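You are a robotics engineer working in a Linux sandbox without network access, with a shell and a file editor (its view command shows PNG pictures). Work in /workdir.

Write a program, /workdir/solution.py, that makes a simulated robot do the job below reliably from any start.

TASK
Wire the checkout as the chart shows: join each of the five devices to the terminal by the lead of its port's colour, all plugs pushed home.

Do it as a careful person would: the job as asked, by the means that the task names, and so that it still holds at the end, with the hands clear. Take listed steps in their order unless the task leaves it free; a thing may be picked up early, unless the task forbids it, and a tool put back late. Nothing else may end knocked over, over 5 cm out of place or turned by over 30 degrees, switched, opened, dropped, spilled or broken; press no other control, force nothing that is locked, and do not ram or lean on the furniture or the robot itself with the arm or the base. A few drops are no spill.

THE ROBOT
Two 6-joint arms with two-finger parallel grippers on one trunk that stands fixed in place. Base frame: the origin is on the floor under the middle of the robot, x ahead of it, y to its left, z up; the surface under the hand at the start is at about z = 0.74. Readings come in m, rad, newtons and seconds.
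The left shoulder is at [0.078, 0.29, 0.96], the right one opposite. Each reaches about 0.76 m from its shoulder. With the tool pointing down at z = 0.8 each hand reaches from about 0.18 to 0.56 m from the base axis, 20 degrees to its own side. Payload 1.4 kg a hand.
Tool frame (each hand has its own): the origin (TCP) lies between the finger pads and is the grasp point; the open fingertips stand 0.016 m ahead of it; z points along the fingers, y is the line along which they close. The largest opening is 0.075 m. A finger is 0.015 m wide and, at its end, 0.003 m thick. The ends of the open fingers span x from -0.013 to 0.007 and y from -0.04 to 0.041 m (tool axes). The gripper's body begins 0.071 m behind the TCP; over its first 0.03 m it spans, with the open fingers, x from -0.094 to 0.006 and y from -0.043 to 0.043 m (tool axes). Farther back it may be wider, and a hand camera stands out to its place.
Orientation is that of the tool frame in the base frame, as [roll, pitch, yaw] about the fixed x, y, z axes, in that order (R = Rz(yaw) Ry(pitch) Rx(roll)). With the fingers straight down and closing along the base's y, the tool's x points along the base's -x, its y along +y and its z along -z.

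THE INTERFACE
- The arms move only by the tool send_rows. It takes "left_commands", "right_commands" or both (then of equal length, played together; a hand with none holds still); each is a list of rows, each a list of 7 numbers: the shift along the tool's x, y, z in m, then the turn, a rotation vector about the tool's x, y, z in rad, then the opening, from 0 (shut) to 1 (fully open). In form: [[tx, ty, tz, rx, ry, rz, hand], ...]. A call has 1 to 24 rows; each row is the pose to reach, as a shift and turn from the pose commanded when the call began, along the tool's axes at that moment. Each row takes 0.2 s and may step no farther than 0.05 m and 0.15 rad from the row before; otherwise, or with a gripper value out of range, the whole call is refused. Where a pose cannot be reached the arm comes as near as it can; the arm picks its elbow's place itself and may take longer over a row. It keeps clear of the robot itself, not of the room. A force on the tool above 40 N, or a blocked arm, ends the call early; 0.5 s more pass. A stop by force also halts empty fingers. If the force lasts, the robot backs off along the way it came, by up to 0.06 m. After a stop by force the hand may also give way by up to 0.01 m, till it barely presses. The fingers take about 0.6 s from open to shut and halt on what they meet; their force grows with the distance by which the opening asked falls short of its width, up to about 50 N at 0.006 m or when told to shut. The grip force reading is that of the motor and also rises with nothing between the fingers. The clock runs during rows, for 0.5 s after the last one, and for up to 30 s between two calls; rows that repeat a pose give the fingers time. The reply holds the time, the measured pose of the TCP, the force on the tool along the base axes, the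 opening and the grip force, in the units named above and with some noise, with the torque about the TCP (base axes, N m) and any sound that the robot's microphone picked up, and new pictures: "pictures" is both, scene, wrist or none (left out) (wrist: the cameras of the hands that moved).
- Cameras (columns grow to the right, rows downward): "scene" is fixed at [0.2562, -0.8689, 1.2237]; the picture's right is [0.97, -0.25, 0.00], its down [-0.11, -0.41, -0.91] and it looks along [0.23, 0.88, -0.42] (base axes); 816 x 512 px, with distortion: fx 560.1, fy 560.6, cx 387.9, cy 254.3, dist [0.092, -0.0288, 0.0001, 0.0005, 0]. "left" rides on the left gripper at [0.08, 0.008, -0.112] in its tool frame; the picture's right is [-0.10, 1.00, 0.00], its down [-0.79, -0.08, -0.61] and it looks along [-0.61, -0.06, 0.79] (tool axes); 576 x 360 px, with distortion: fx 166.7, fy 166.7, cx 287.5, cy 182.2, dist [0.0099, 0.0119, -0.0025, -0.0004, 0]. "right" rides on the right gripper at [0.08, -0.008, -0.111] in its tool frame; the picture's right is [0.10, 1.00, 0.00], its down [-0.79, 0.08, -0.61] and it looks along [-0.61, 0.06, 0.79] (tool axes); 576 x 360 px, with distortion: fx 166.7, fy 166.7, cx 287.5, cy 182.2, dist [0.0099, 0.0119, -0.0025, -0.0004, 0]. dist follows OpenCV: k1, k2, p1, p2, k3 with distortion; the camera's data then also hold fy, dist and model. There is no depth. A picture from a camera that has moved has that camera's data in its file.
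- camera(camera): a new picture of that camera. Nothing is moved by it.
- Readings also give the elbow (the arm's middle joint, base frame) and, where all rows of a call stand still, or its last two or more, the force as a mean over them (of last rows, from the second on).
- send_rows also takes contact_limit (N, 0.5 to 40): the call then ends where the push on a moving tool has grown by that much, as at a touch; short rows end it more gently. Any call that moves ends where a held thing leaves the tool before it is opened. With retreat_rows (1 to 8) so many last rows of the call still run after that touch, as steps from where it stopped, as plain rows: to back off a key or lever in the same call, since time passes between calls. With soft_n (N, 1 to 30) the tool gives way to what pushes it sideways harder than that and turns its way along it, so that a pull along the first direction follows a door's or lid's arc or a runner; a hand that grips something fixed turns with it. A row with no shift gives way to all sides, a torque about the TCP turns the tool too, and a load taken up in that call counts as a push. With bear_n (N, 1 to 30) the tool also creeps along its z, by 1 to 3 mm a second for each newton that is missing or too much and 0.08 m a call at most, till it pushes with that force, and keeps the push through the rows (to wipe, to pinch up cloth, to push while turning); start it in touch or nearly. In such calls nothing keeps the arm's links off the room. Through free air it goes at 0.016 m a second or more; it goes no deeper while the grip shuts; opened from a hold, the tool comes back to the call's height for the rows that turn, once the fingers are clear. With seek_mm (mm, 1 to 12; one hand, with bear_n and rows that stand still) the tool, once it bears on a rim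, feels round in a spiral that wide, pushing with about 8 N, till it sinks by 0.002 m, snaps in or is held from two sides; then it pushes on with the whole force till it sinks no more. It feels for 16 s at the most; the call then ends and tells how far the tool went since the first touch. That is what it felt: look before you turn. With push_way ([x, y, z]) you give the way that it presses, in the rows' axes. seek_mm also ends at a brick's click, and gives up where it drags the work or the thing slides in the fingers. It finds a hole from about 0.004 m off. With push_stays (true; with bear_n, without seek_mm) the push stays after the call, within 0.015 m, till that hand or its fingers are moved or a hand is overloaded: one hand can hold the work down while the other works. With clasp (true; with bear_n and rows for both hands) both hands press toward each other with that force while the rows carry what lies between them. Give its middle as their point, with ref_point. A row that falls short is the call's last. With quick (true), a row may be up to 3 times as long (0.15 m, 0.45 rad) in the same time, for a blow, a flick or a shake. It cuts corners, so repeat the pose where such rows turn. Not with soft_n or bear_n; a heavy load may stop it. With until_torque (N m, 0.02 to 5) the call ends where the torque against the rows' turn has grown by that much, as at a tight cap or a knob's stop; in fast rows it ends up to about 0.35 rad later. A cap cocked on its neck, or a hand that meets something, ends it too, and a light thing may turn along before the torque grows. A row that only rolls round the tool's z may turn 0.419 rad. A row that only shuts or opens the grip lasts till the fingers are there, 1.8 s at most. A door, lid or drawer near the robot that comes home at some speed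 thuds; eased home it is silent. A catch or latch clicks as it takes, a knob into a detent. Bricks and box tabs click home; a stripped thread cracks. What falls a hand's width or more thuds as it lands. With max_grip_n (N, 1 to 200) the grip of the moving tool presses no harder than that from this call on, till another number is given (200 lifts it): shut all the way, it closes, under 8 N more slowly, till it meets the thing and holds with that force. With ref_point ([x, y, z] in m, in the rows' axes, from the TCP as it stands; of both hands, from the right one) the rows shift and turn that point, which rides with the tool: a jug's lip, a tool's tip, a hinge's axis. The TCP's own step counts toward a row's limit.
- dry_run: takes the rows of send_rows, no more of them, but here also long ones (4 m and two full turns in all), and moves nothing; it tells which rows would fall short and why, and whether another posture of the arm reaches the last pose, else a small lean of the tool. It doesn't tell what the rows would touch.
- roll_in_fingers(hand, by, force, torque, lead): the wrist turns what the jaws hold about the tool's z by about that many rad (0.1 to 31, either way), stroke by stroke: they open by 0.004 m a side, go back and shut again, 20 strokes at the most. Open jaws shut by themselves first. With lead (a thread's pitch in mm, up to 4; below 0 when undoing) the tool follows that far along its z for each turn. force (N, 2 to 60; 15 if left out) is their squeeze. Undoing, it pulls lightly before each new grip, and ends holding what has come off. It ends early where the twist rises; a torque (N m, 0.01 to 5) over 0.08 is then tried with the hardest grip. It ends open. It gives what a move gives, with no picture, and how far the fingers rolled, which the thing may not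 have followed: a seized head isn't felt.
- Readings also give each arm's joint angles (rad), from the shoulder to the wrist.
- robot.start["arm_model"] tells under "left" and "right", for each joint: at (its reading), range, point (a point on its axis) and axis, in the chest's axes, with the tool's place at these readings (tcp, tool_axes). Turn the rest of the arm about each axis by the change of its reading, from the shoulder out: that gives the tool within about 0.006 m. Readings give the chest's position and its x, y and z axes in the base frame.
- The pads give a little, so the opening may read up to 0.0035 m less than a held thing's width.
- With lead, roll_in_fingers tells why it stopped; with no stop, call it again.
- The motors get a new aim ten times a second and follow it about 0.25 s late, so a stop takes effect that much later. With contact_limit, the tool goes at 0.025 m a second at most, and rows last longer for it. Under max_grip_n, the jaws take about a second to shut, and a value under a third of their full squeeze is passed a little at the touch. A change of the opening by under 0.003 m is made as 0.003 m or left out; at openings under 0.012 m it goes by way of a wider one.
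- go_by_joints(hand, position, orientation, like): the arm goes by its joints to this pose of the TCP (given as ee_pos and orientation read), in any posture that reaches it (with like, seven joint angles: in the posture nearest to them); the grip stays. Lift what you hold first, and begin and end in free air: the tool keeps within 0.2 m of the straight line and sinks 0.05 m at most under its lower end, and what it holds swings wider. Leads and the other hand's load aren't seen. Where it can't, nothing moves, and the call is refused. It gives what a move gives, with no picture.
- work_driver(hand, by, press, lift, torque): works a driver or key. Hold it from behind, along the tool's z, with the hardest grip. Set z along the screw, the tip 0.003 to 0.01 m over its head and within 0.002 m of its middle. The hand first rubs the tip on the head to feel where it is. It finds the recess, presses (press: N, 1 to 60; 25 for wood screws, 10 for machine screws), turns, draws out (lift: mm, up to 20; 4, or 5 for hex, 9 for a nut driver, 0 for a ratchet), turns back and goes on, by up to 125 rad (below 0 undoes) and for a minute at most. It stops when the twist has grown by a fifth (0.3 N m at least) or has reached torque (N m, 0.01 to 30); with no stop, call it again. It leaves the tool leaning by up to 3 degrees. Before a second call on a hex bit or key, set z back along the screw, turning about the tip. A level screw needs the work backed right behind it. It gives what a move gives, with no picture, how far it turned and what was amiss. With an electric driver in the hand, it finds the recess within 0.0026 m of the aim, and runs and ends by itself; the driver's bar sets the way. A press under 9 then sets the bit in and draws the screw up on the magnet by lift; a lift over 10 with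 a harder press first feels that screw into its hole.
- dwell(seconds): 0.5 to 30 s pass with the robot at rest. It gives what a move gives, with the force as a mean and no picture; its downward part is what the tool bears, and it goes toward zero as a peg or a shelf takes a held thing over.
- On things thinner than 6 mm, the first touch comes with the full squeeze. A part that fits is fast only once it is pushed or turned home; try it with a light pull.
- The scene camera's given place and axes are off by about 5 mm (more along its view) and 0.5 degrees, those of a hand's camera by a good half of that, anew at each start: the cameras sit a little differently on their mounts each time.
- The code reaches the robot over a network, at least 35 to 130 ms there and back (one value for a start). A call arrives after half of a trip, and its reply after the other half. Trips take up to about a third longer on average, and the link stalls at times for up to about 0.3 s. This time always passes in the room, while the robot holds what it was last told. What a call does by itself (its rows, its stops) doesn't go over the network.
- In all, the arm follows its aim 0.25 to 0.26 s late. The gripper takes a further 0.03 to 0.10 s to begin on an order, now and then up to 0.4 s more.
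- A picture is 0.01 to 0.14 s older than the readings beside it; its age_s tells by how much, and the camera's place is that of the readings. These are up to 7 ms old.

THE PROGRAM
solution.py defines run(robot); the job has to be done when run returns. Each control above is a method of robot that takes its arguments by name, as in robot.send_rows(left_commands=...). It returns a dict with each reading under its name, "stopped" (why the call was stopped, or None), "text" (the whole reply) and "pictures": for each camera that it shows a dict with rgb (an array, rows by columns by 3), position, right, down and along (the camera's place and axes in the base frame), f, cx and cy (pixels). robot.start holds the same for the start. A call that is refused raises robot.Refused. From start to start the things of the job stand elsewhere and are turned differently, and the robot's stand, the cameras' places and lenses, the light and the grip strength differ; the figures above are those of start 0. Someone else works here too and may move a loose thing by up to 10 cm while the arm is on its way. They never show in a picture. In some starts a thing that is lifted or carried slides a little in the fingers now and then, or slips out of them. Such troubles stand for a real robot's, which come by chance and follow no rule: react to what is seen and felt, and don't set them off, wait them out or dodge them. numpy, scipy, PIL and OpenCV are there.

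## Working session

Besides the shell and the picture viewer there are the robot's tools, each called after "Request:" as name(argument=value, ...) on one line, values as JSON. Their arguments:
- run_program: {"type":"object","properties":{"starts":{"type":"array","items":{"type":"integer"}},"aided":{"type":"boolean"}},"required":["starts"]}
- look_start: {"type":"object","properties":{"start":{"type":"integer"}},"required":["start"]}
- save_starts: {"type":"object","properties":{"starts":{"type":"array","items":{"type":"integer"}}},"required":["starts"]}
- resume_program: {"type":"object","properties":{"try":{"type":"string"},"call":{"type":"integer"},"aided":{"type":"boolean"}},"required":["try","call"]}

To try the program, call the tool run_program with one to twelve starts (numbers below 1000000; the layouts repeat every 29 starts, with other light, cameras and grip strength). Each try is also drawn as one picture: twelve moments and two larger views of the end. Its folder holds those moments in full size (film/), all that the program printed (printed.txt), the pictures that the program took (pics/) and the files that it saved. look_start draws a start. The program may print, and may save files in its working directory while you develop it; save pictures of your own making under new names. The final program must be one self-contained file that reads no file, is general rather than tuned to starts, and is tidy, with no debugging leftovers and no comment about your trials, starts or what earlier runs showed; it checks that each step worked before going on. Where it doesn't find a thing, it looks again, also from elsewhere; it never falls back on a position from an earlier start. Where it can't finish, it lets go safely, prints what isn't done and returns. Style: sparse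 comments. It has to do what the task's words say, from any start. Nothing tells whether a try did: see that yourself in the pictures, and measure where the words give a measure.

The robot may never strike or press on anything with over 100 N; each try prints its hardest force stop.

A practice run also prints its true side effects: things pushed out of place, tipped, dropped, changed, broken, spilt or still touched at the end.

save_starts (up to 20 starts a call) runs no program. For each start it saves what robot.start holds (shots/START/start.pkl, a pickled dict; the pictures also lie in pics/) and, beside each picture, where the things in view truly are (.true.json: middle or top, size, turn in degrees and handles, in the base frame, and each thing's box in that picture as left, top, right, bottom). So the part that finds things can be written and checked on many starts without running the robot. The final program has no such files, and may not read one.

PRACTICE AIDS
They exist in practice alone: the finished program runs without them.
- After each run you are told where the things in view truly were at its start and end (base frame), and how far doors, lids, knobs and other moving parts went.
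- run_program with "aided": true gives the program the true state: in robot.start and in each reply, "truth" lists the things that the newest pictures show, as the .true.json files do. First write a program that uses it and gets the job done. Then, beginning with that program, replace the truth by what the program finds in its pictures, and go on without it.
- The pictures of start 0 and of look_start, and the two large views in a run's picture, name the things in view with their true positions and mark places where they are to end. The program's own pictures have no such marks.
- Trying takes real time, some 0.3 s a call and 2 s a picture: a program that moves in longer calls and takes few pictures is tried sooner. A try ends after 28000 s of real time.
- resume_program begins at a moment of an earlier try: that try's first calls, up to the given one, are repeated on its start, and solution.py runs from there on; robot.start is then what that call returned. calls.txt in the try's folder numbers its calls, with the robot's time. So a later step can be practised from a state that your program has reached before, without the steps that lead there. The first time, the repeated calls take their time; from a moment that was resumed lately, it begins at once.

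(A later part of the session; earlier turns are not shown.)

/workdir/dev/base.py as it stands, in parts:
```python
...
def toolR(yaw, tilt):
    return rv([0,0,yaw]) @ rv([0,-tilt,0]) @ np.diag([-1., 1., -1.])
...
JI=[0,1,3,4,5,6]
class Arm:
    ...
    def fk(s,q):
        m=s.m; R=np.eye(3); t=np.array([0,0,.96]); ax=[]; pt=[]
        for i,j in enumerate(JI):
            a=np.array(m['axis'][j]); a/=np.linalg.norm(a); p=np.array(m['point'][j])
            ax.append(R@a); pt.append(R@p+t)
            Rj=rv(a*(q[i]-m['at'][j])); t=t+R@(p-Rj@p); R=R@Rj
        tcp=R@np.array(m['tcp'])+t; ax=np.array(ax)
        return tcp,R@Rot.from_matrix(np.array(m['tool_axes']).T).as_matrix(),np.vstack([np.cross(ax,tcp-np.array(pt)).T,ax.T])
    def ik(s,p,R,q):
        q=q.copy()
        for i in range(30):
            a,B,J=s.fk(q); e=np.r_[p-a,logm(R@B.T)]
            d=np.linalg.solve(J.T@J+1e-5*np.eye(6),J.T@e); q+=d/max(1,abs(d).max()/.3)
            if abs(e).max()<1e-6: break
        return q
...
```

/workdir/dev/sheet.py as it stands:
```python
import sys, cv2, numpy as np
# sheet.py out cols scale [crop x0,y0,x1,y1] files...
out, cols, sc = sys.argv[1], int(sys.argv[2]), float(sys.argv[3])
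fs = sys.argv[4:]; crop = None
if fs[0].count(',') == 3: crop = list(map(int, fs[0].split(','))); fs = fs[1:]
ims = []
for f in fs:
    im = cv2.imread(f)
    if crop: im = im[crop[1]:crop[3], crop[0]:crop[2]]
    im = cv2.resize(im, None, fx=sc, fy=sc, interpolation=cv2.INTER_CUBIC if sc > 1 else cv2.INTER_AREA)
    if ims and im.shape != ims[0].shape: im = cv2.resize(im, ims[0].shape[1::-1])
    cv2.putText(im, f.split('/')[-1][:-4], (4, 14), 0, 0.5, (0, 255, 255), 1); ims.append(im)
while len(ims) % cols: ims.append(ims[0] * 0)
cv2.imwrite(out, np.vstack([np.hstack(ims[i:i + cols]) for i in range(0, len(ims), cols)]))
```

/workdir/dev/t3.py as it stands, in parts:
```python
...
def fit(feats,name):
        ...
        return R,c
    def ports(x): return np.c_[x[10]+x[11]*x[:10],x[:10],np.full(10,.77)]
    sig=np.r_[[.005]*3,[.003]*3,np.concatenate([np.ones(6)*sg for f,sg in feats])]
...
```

View /workdir/tmp/a.png

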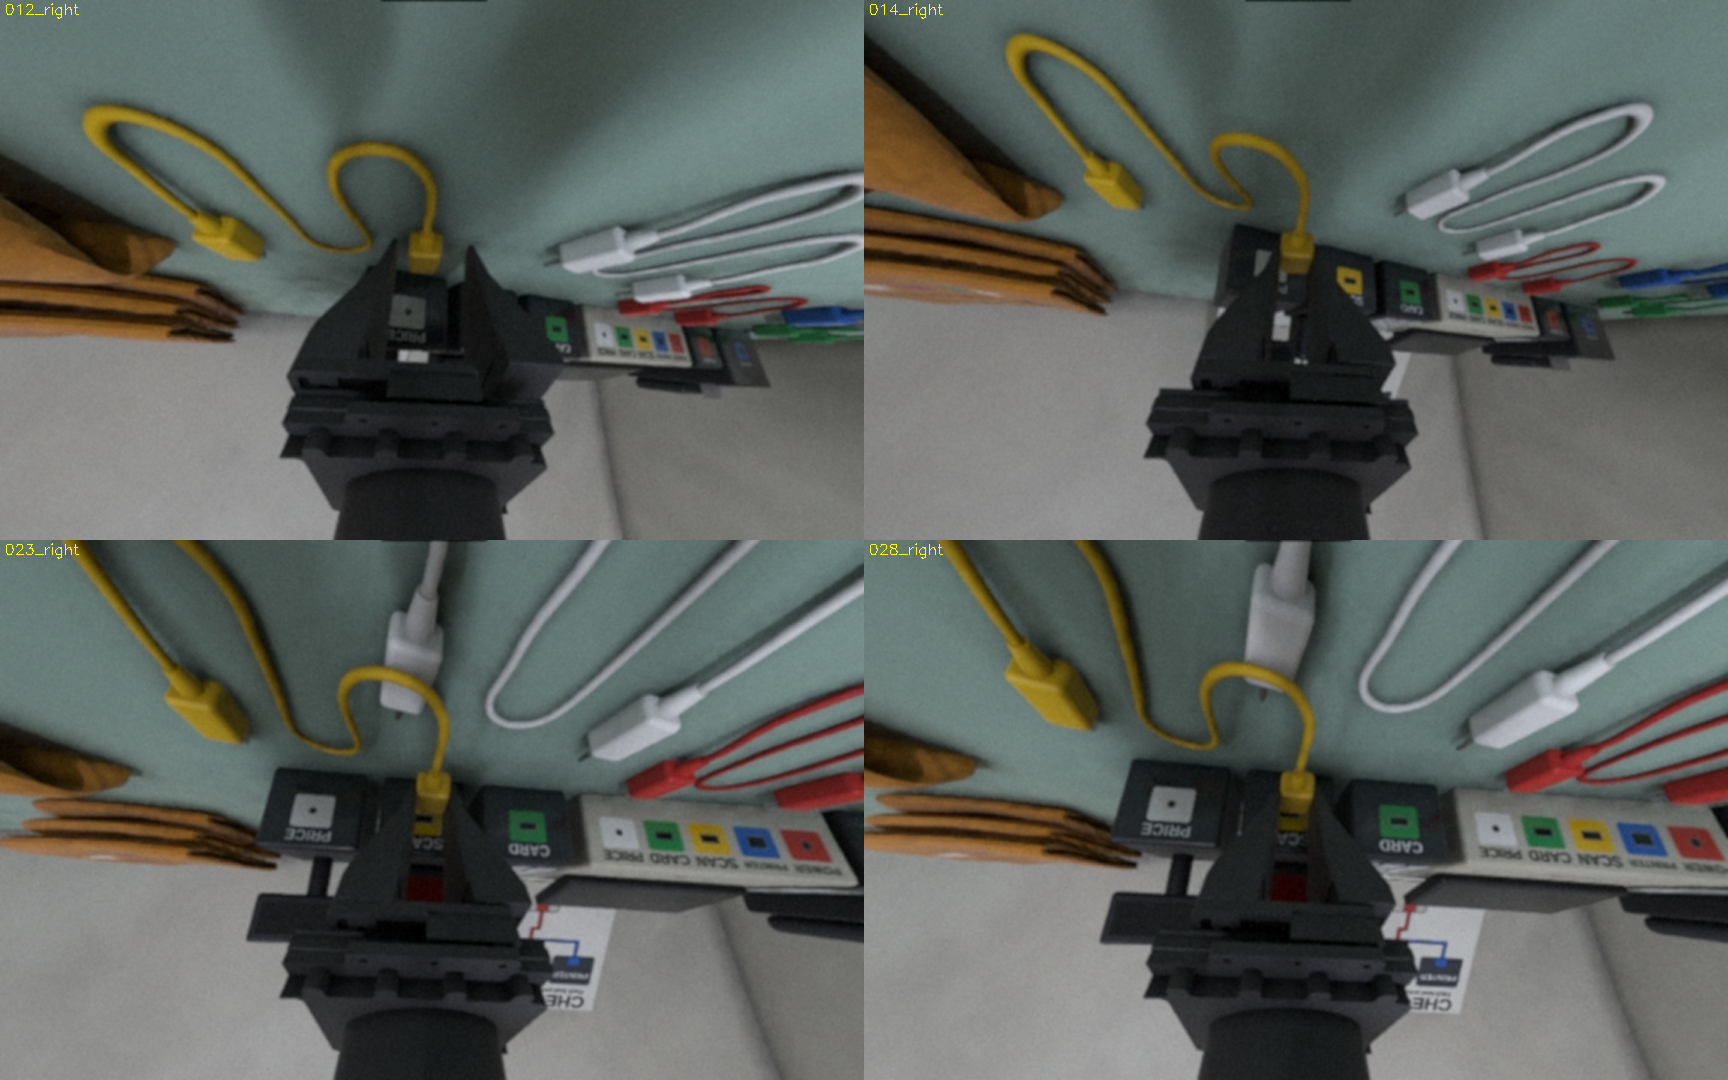

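View /workdir/tmp/b.png

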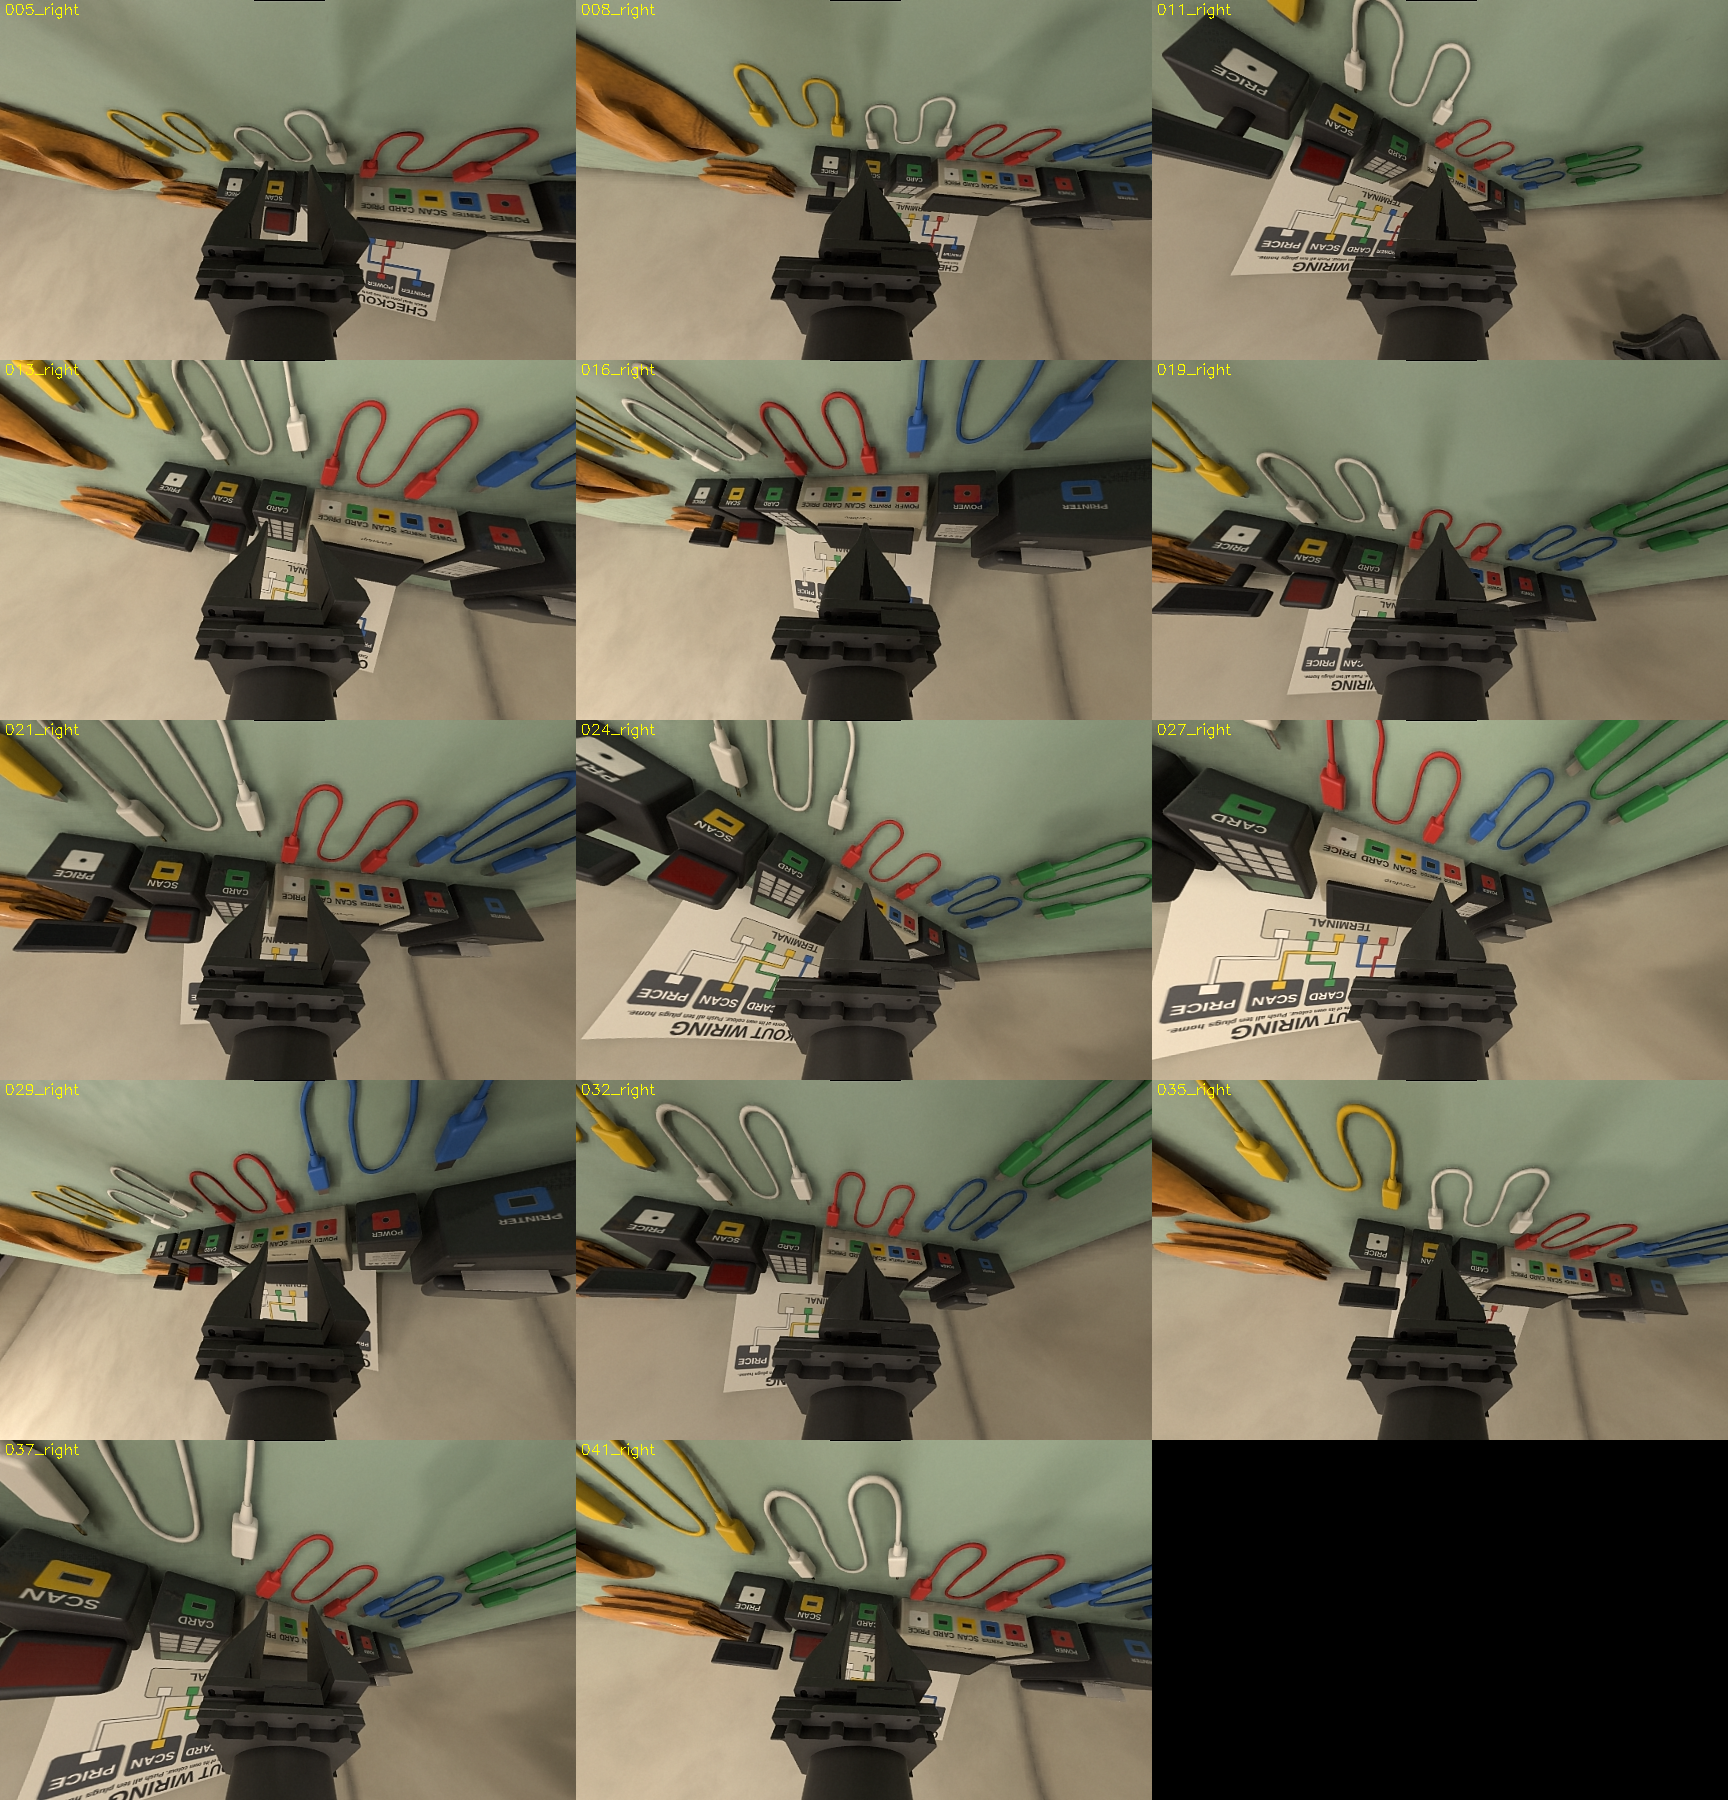

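```bash
cd /workdir; sed -i 's/np.full(10,.77)/np.full(10,.774)/' dev/t3.py; python3 dev/t3.py runs/005_start0 | sed -n '1,3p;/offsets+flex+play/,/gravplay/p'; python3 dev/t3.py runs/005_start4 | sed -n '/offsets+flex+play/,/gravplay/p'; python3 - <<'E'
import json,glob,numpy as np,pickle
for i in range(29):
    T={}
    for f in glob.glob(f'shots/{i}/pics/*.true.json'):
        for t in json.load(open(f))['things']:
            if 'plug' in t['name']: T[(t['name'],tuple(t['centre']))]=t
    s=pickle.load(open(f'shots/{i}/start.pkl','rb'))
    print(i,len(T),set(t['foot_top_z'][0] for t in T.values()),np.round(s['left_ee_pos'],2),np.round(s['right_ee_pos'],2),np.round(s['chest position'],3))
E
```

```text
fk err [0.0007 0.0007 0.0006]
tau [ 0.      8.9583  5.3437  0.7181  0.0351 -0.005 ] [0.     2.0838 0.379  0.1636 0.0497 0.0272]
fr [0.5182 0.6031 1.6625 1.1512 0.1733 0.1756]
offsets+flex+play cost 552.3118964767937 rms px 0.549887764838386 mad 0.3028197663181675
[ 0.2409  0.139   0.0677  0.0317 -0.0045 -0.0406 -0.0768 -0.1502 -0.2304 -0.311   0.5155  0.0047] [-0.1019 -0.0712 -0.0361 -0.0362 -0.0361 -0.0362 -0.0734 -0.0802 -0.0806]
[[ 0.0027  0.0027 -0.0003  0.0017  0.0026 -0.0007]
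 [ 0.0175 -0.0096  0.0027  0.0384  0.0686 -0.0449]
 [-0.      0.0011  0.0001  0.0031 -0.0048  0.0003]
 [ 0.0015 -0.0002 -0.0014  0.0013  0.0021 -0.0023]
 [ 0.0007  0.0016  0.007  -0.0024  0.0047 -0.0055]
 [ 0.0069 -0.0085  0.0188  0.0033 -0.02   -0.0838]
 [ 0.      0.001  -0.0006 -0.0021 -0.0165  0.0088]
 [ 0.0014 -0.0003 -0.0017  0.0024  0.0016 -0.0015]]
offsets+flex+gravplay+gain cost 899.4072431443602 rms px 0.6860293614475762 mad 0.469638672198364
offsets+flex+play cost 416.58355314526784 rms px 0.45509696790947823 mad 0.28699116067570857
[ 0.2428  0.1413  0.0703  0.0346 -0.0015 -0.0374 -0.0738 -0.1467 -0.2268 -0.3074  0.5138 -0.0019] [-0.1015 -0.0709 -0.0358 -0.0361 -0.0359 -0.0364 -0.0729 -0.0801 -0.0805]
[[-0.0011 -0.0018 -0.0021  0.0001 -0.0013 -0.0051]
 [ 0.0082 -0.0255  0.0171  0.024   0.0183 -0.032 ]
 [-0.      0.0016 -0.0003  0.005   0.0197 -0.0013]
 [ 0.0019  0.0004 -0.0012  0.0005  0.0017 -0.0008]
 [-0.0011  0.0023  0.0026 -0.0029  0.0006 -0.001 ]
 [ 0.0121 -0.012   0.0109  0.0185  0.0183  0.0049]
 [ 0.      0.0011  0.0001  0.0015  0.0159  0.0038]
 [ 0.0038  0.0007 -0.0025  0.0027 -0.0019  0.0004]]
offsets+flex+gravplay+gain cost 752.9341626294193 rms px 0.6289667425078193 mad 0.4617324984273267
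0 10 {0.74} [0.3  0.14 1.  ] [ 0.29 -0.17  1.  ] [0.   0.   0.96]
1 10 {0.74} [0.26 0.1  1.02] [ 0.31 -0.13  1.  ] [-0.    0.    0.96]
2 10 {0.74} [0.3  0.14 1.  ] [ 0.27 -0.06  1.  ] [-0.    0.    0.96]
3 10 {0.74} [0.26 0.08 1.  ] [ 0.29 -0.16  1.  ] [-0.   -0.    0.96]
4 10 {0.74} [0.3  0.15 1.  ] [ 0.29 -0.17  1.  ] [0.   0.   0.96]
5 10 {0.74} [0.3  0.15 1.  ] [ 0.29 -0.17  1.  ] [0.   0.   0.96]
6 10 {0.74} [0.26 0.08 1.02] [ 0.3  -0.15  1.  ] [ 0.   -0.    0.96]
7 10 {0.74} [0.29 0.44 1.  ] [ 0.4  -0.3   0.88] [-0.    0.    0.96]
8 10 {0.74} [0.3  0.14 1.  ] [ 0.29 -0.17  1.  ] [-0.    0.    0.96]
9 10 {0.74} [0.3  0.13 1.  ] [ 0.26 -0.47  0.99] [ 0.   -0.    0.96]
10 10 {0.74} [0.29 0.17 1.  ] [ 0.29 -0.42  1.  ] [-0.    0.    0.96]
11 10 {0.74} [0.33 0.22 1.  ] [ 0.26 -0.09  1.  ] [-0.    0.    0.96]
12 10 {0.74} [0.31 0.13 1.  ] [ 0.29 -0.17  1.  ] [0.   0.   0.96]
13 10 {0.74} [0.3  0.14 1.  ] [ 0.29 -0.16  1.  ] [-0.   -0.    0.96]
14 10 {0.74} [0.26 0.09 1.  ] [ 0.31 -0.13  1.  ] [-0.   -0.    0.96]
15 10 {0.74} [0.26 0.08 1.  ] [ 0.31 -0.12  1.  ] [ 0.   -0.    0.96]
16 10 {0.74} [0.25 0.11 1.03] [ 0.25 -0.1   1.02] [ 0.   -0.    0.96]
17 10 {0.74} [0.31 0.12 1.  ] [ 0.3  -0.14  1.  ] [-0.   -0.    0.96]
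18 10 {0.74} [0.31 0.12 1.  ] [ 0.3  -0.15  1.  ] [0.   0.   0.96]
19 10 {0.74} [0.25 0.11 1.03] [ 0.29 -0.16  1.  ] [0.   0.   0.96]
20 10 {0.74} [0.31 0.13 1.  ] [ 0.3  -0.15  1.  ] [0.   0.   0.96]
21 10 {0.74} [0.3  0.25 1.  ] [ 0.27 -0.04  1.  ] [ 0.   -0.    0.96]
22 10 {0.74} [0.29 0.16 1.03] [ 0.29 -0.42  0.99] [-0.   -0.    0.96]
23 10 {0.74} [0.28 0.17 1.  ] [ 0.26 -0.07  1.  ] [-0.    0.    0.96]
24 10 {0.74} [0.26 0.34 1.  ] [ 0.39 -0.3   0.88] [0.   0.   0.96]
25 10 {0.74} [0.3  0.14 1.  ] [ 0.3  -0.14  1.  ] [ 0.   -0.    0.96]
26 10 {0.74} [0.3  0.14 1.02] [ 0.3  -0.13  1.  ] [0.   0.   0.96]
27 10 {0.74} [0.26 0.08 1.  ] [ 0.28 -0.17  1.  ] [-0.   -0.    0.96]
28 10 {0.74} [0.31 0.24 1.  ] [ 0.26 -0.08  1.  ] [ 0.   -0.    0.96]
```

```bash
cd /workdir; python3 dev/sheet.py tmp/a.png 3 6 250,130,340,220 runs/007_start0/pics/012_right.png runs/007_start0/pics/013_right.png runs/007_start0/pics/014_right.png runs/007_start0/pics/023_right.png runs/007_start0/pics/028_right.png runs/007_start0/pics/029_right.png; python3 dev/sheet.py tmp/b.png 3 1 shots/7/pics/000_{left,right,scene}.png shots/24/pics/000_{left,right,scene}.png shots/2/pics/000_{left,right,scene}.png shots/12/pics/000_{left,right,scene}.png
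```

```text
(no output)
```

View /workdir/tmp/a.png

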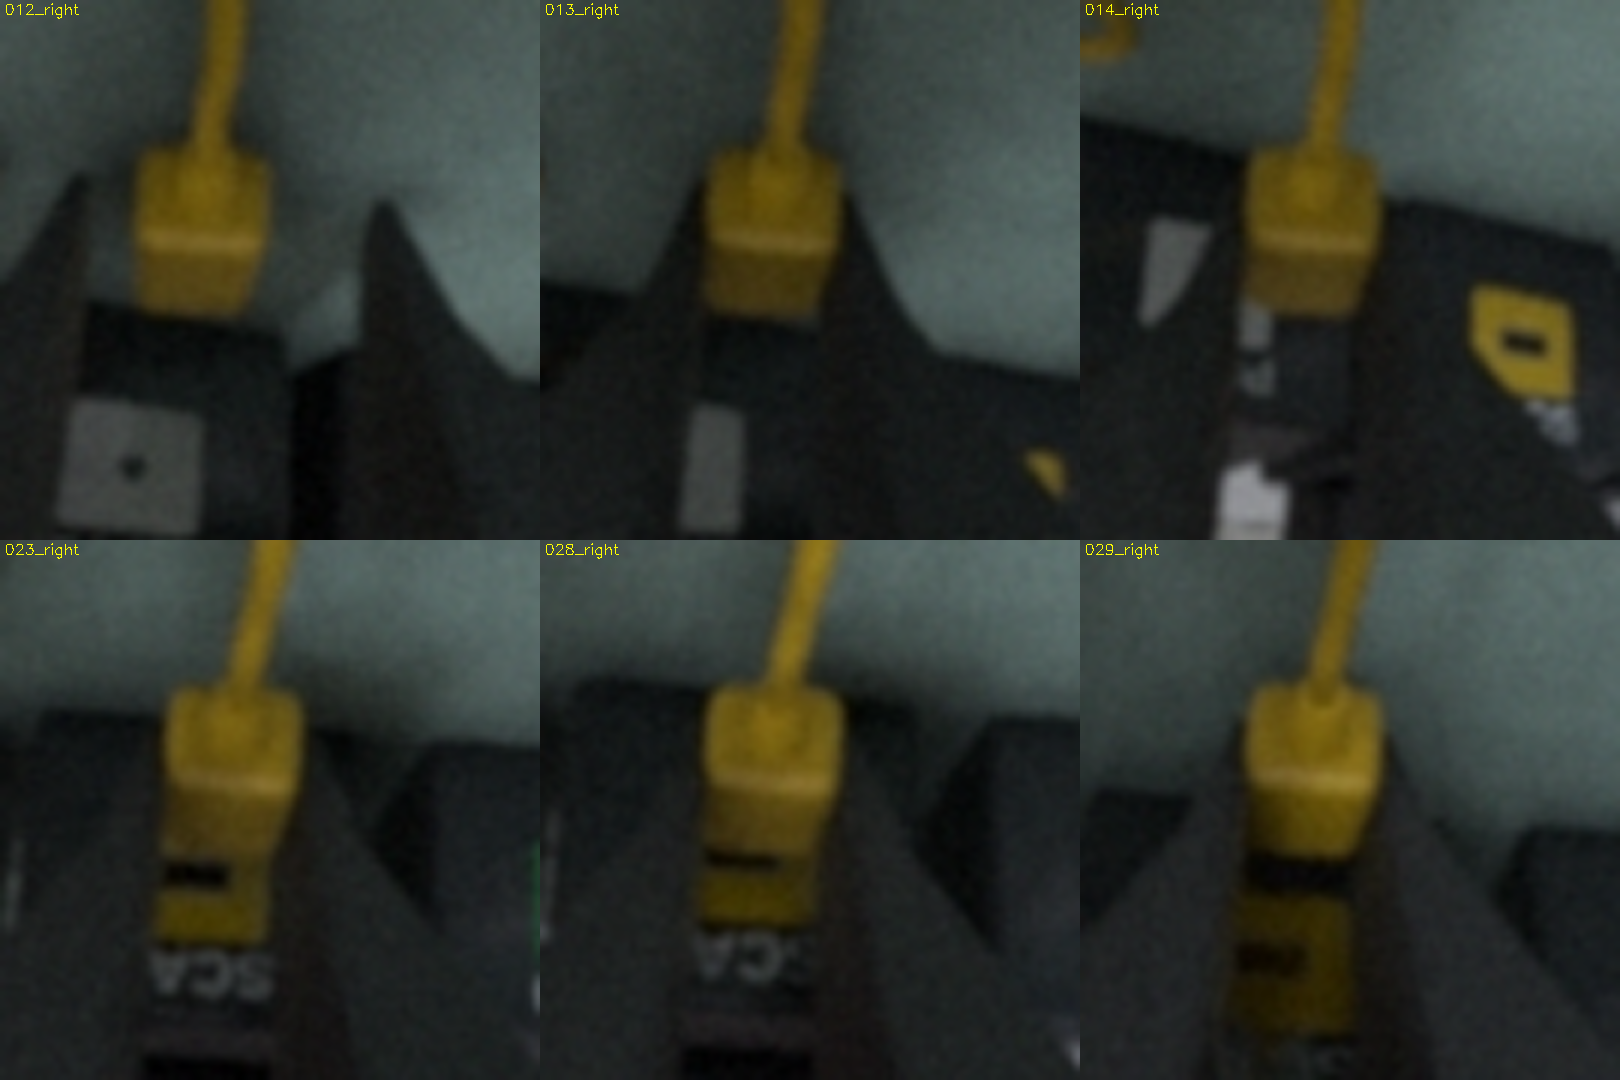

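View /workdir/tmp/b.png

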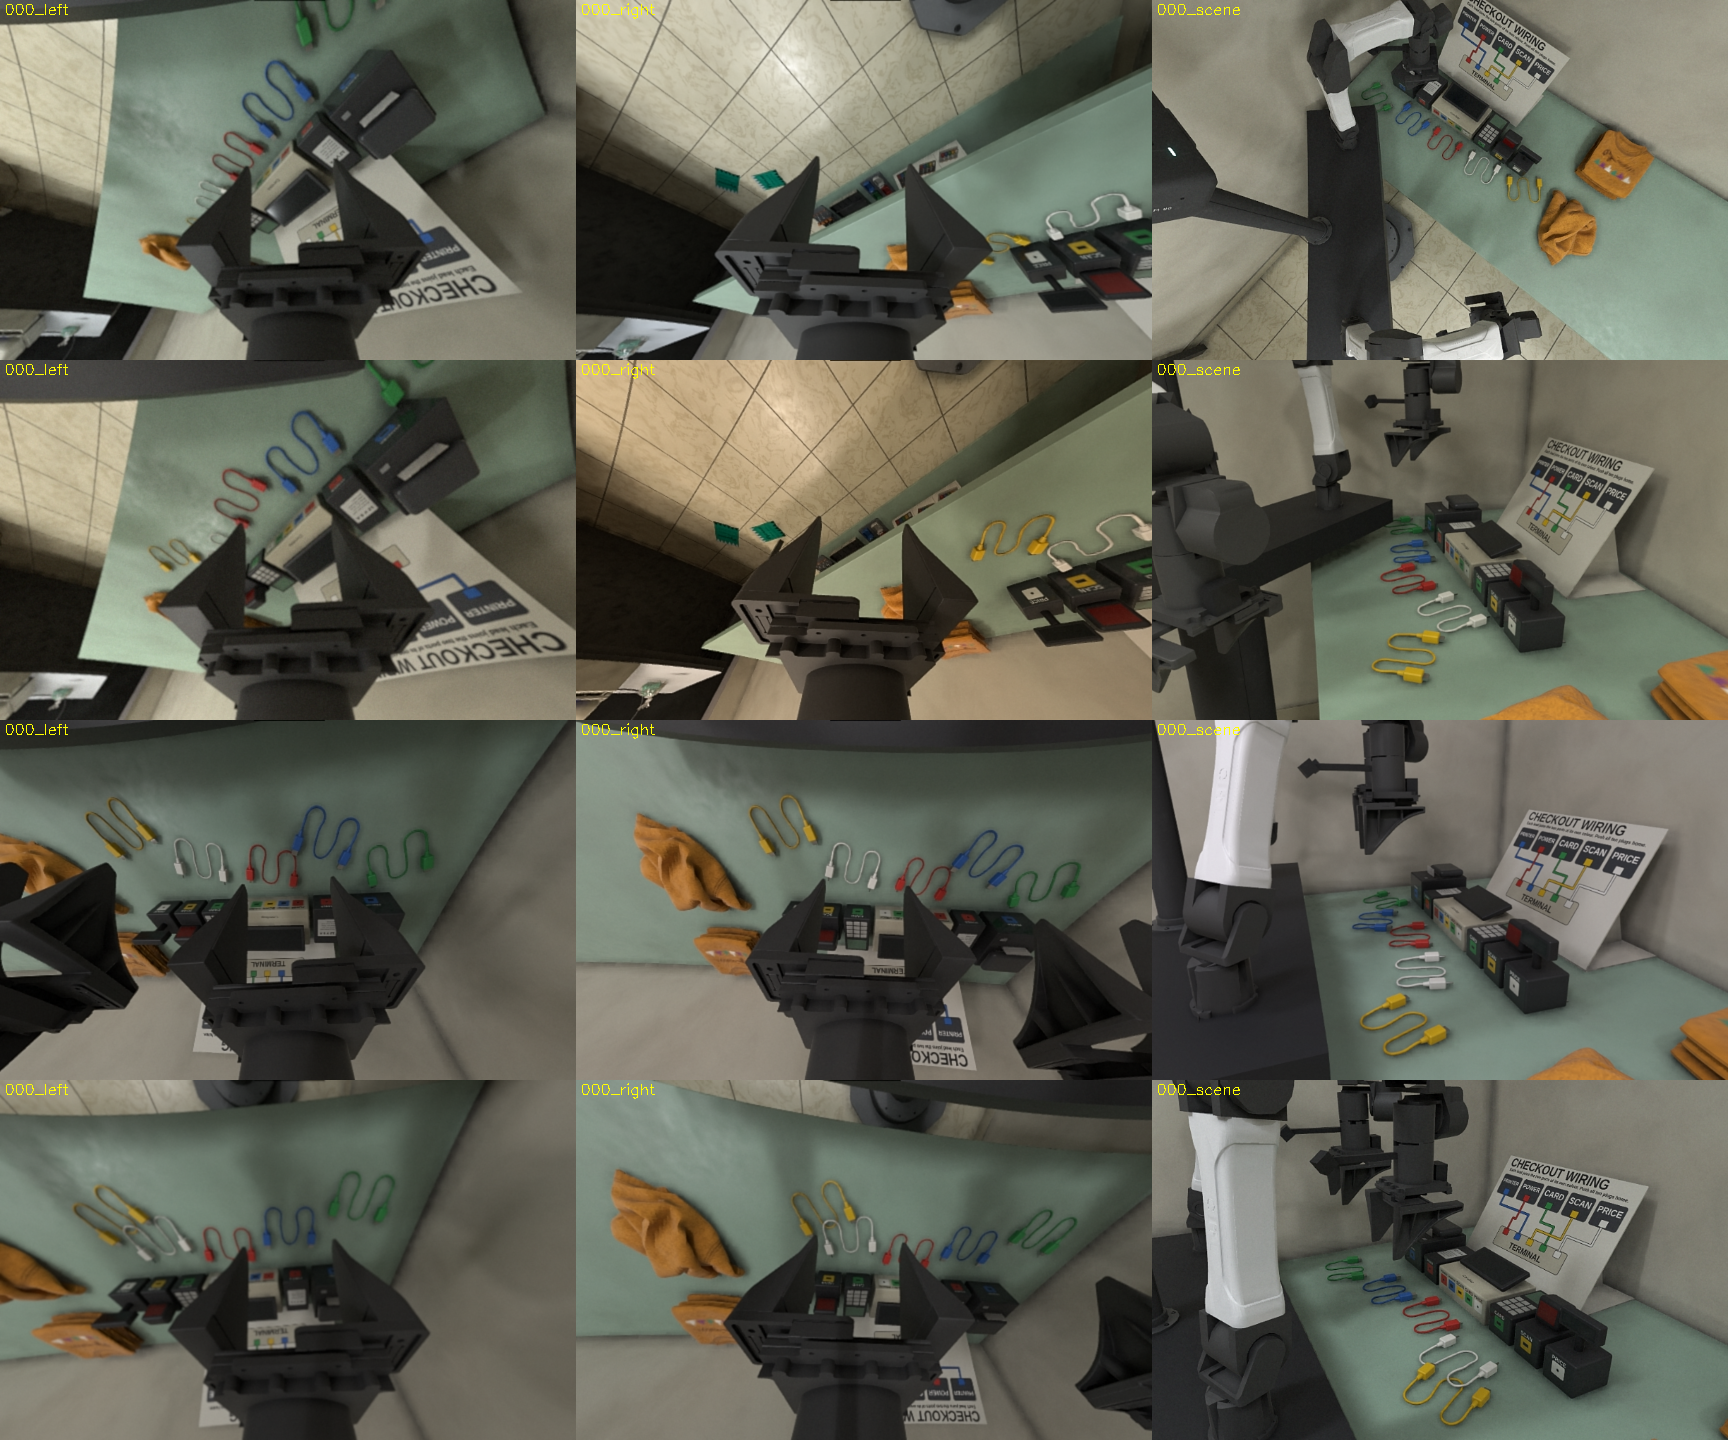

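```bash
cd /workdir; cat > dev/reach.py <<'E'
exec(open('dev/base.py').read())
import json,glob
class Rb: pass
for i in (7,24,0,2,10):
    rb=Rb(); rb.start=pickle.load(open(f'shots/{i}/start.pkl','rb'))
    A={k:Arm(rb,k) for k in('left','right')}
    T={}
    for f in glob.glob(f'shots/{i}/pics/*.true.json'):
        for t in json.load(open(f))['things']:
            if 'plug' in t['name']: T[(t['name'],tuple(t['centre']))]=t
    print(i)
    def ok(a,p,yaw,tilt):
        R=toolR(yaw,tilt); az=np.arctan2(p[1]-a.m['point'][0][1],p[0]-.06)
        q=a.ik(p,R,np.array([az,.6,1.6,.5,1.57,az-yaw])); f,B,J=a.fk(q); rg=np.array(a.m['range'])[JI]
        e=np.linalg.norm(f-p)
        return ('%s e=%.3f'%(np.round(q,2),e))+(' LIM' if (q<rg[:,0]).any() or (q>rg[:,1]).any() else '')
    if i in(7,24):
      for k,t in T.items():
        print(k,t['yaw']+90,[ok(A[n],np.array(t['centre'])+[0,0,.008],np.radians(t['yaw']+90),.6) for n in ('left',)])
    if i==7:
        for s in (0,.1,.245,.39,.47,.555):
            p=np.array([.33,.55,.782])+s*np.array([.695,-.719,0])-.022*np.array([.719,.695,0])
            for tl in (.6,.75): print(s,tl,np.round(p,3),[ok(A[n],p,.768,tl) for n in A])
    if i==0:
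        print(A['left'].m['range'])
        for x in (.5,.4,.3):
          for y in (.6,.3,0,-.1,-.15,-.2,-.25): print(x,y,ok(A['left'],np.array([x,y,.77]),0,.6))
E
python3 dev/reach.py
```

```text
7
('blue plug', (0.28, 0.472, 0.748)) 38.0 ['[-0.66  0.27  2.75 -0.47  1.57 -0.  ] e=0.000']
('blue plug', (0.346, 0.386, 0.748)) 38.0 ['[-0.21  0.32  2.64 -0.36  1.82  0.39] e=0.000']
('red plug', (0.386, 0.353, 0.748)) 46.0 ['[-0.04  0.41  2.44 -0.17  1.97  0.67] e=0.000']
('red plug', (0.464, 0.279, 0.748)) 47.0 ['[0.17 0.63 2.02 0.14 2.06 0.9 ] e=0.000']
('green plug', (0.164, 0.58, 0.748)) 18.0 ['[-1.39  0.37  2.48 -0.03  1.05 -0.99] e=0.000']
('green plug', (0.197, 0.477, 0.748)) 18.0 ['[-1.09  0.15  2.88 -0.34  1.16 -0.68] e=0.000']
('yellow plug', (0.632, 0.12, 0.748)) 77.0 ['[0.39 1.53 0.21 1.49 2.19 1.64] e=0.079']
('yellow plug', (0.738, 0.1, 0.748)) 81.0 ['[0.32 1.51 0.21 1.34 2.26 1.13] e=0.181']
('white plug', (0.509, 0.238, 0.748)) 53.0 ['[0.26 0.8  1.67 0.42 2.12 1.11] e=0.000']
('white plug', (0.596, 0.173, 0.748)) 53.0 ['[0.33 1.23 0.8  0.9  2.14 1.2 ] e=0.000']
0 0.6 [0.314 0.535 0.782] ['[-0.74  0.31  2.45 -0.22  1.59  0.02] e=0.000', '[1.3  1.39 0.4  0.86 1.77 0.48] e=0.259']
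0 0.75 [0.314 0.535 0.782] ['[-0.74  0.3   2.6  -0.51  1.59  0.02] e=0.000', '[1.32 1.41 0.4  0.74 1.84 0.47] e=0.237']
0.1 0.6 [0.384 0.463 0.782] ['[-0.41  0.37  2.36 -0.16  1.77  0.3 ] e=0.000', '[1.19 1.39 0.4  0.82 1.75 0.38] e=0.211']
0.1 0.75 [0.384 0.463 0.782] ['[-0.38  0.35  2.5  -0.43  1.83  0.29] e=0.000', '[1.21 1.42 0.4  0.68 1.81 0.36] e=0.184']
0.245 0.6 [0.484 0.359 0.782] ['[-0.05  0.58  1.98  0.11  1.95  0.63] e=0.000', '[1.01 1.4  0.4  0.78 1.69 0.21] e=0.159']
0.245 0.75 [0.484 0.359 0.782] ['[-0.01  0.55  2.11 -0.11  2.06  0.61] e=0.000', '[1.02 1.43 0.4  0.61 1.73 0.2 ] e=0.128']
0.39 0.6 [0.585 0.254 0.782] ['[0.18 0.94 1.29 0.53 2.05 0.85] e=0.000', '[0.82 1.41 0.4  0.76 1.59 0.04] e=0.136']
0.39 0.75 [0.585 0.254 0.782] ['[0.22 0.89 1.44 0.33 2.17 0.83] e=0.000', '[0.82 1.44 0.4  0.58 1.6  0.04] e=0.103']
0.47 0.6 [0.641 0.197 0.782] ['[0.26 1.46 0.26 1.09 2.08 0.94] e=0.000', '[ 0.7   1.41  0.4   0.76  1.54 -0.06] e=0.137']
0.47 0.75 [0.641 0.197 0.782] ['[0.3  1.22 0.78 0.71 2.21 0.92] e=0.000', '[ 0.7   1.44  0.4   0.58  1.53 -0.05] e=0.103']
0.555 0.6 [0.7   0.136 0.782] ['[0.32 1.36 0.48 0.98 2.09 0.95] e=0.079', '[ 0.59  1.4   0.4   0.77  1.48 -0.16] e=0.148']
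0.555 0.75 [0.7   0.136 0.782] ['[0.36 1.6  0.03 1.12 2.23 0.97] e=0.062 LIM', '[ 0.58  1.43  0.4   0.59  1.45 -0.15] e=0.116']
24
('blue plug', (0.243, 0.429, 0.748)) 41.0 ['[-0.58  0.13  2.97 -0.55  1.65  0.11] e=0.000']
('blue plug', (0.314, 0.348, 0.748)) 41.0 ['[-0.05  0.23  2.76 -0.35  1.93  0.58] e=0.000']
('red plug', (0.305, 0.283, 0.748)) 56.0 ['[0.3  0.27 2.63 0.04 2.14 1.21] e=0.000']
('red plug', (0.395, 0.223, 0.748)) 56.0 ['[0.39 0.54 2.15 0.31 2.16 1.33] e=0.000']
('green plug', (0.102, 0.585, 0.748)) 51.0 ['[ 1.59 -2.54  2.48  3.7   1.92  2.57] e=0.000 LIM']
('green plug', (0.186, 0.517, 0.748)) 51.0 ['[-1.09  0.2   2.86 -0.51  1.46 -0.17] e=0.000']
('yellow plug', (0.499, 0.053, 0.748)) 16.0 ['[0.6  0.89 1.51 0.33 2.02 0.78] e=0.000']
('yellow plug', (0.528, -0.051, 0.748)) 16.0 ['[0.73 1.34 0.61 0.84 2.07 0.92] e=0.000']
('white plug', (0.454, 0.199, 0.748)) 61.0 ['[0.39 0.74 1.77 0.55 2.17 1.43] e=0.000']
('white plug', (0.549, 0.147, 0.748)) 61.0 ['[0.42 1.14 0.99 0.95 2.17 1.46] e=0.000']
0
[[-2.58309, 3.01942], [-1.53589, 2.05949], [0.0, 0.0], [0.03491, 3.05433], [-1.53589, 1.53589], [0.03491, 3.10669], [-2.05949, 2.05949]]
0.5 0.6 [-0.67  0.92  1.4   0.33  1.21 -0.57] e=0.000
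0.5 0.3 [ 0.    0.6   2.03 -0.09  1.57  0.  ] e=0.000
0.5 0 [0.67 0.92 1.4  0.33 1.93 0.57] e=0.000
0.5 -0.1 [0.81 1.27 0.69 0.74 1.99 0.71] e=0.000
0.5 -0.15 [0.87 1.59 0.06 1.08 2.02 0.77] e=0.028
0.5 -0.2 [0.91 1.53 0.17 1.05 2.03 0.82] e=0.067
0.5 -0.25 [0.95 1.45 0.33 0.99 2.05 0.86] e=0.112
0.4 0.6 [-0.82  0.69  1.82  0.18  1.15 -0.72] e=0.000
0.4 0.3 [ 0.    0.34  2.49 -0.29  1.57  0.  ] e=0.000
0.4 0 [0.82 0.69 1.82 0.18 1.99 0.72] e=0.000
0.4 -0.1 [0.96 0.96 1.31 0.5  2.05 0.86] e=0.000
0.4 -0.15 [1.01 1.16 0.91 0.73 2.07 0.92] e=0.000
0.4 -0.2 [1.06 1.46 0.31 1.05 2.08 0.97] e=0.016
0.4 -0.25 [1.09 1.41 0.41 1.02 2.1  1.01] e=0.064
0.3 0.6 [-1.02  0.54  2.1   0.17  1.07 -0.94] e=0.000
0.3 0.3 [ 0.    0.07  2.89 -0.42  1.57  0.  ] e=0.000
0.3 0 [1.02 0.54 2.1  0.17 2.07 0.94] e=0.000
0.3 -0.1 [1.14 0.8  1.6  0.46 2.11 1.07] e=0.000
0.3 -0.15 [1.19 0.97 1.27 0.65 2.12 1.11] e=0.000
0.3 -0.2 [1.22 1.22 0.78 0.91 2.13 1.15] e=0.000
0.3 -0.25 [1.25 1.58 0.05 1.3  2.14 1.19] e=0.032
2
10
```

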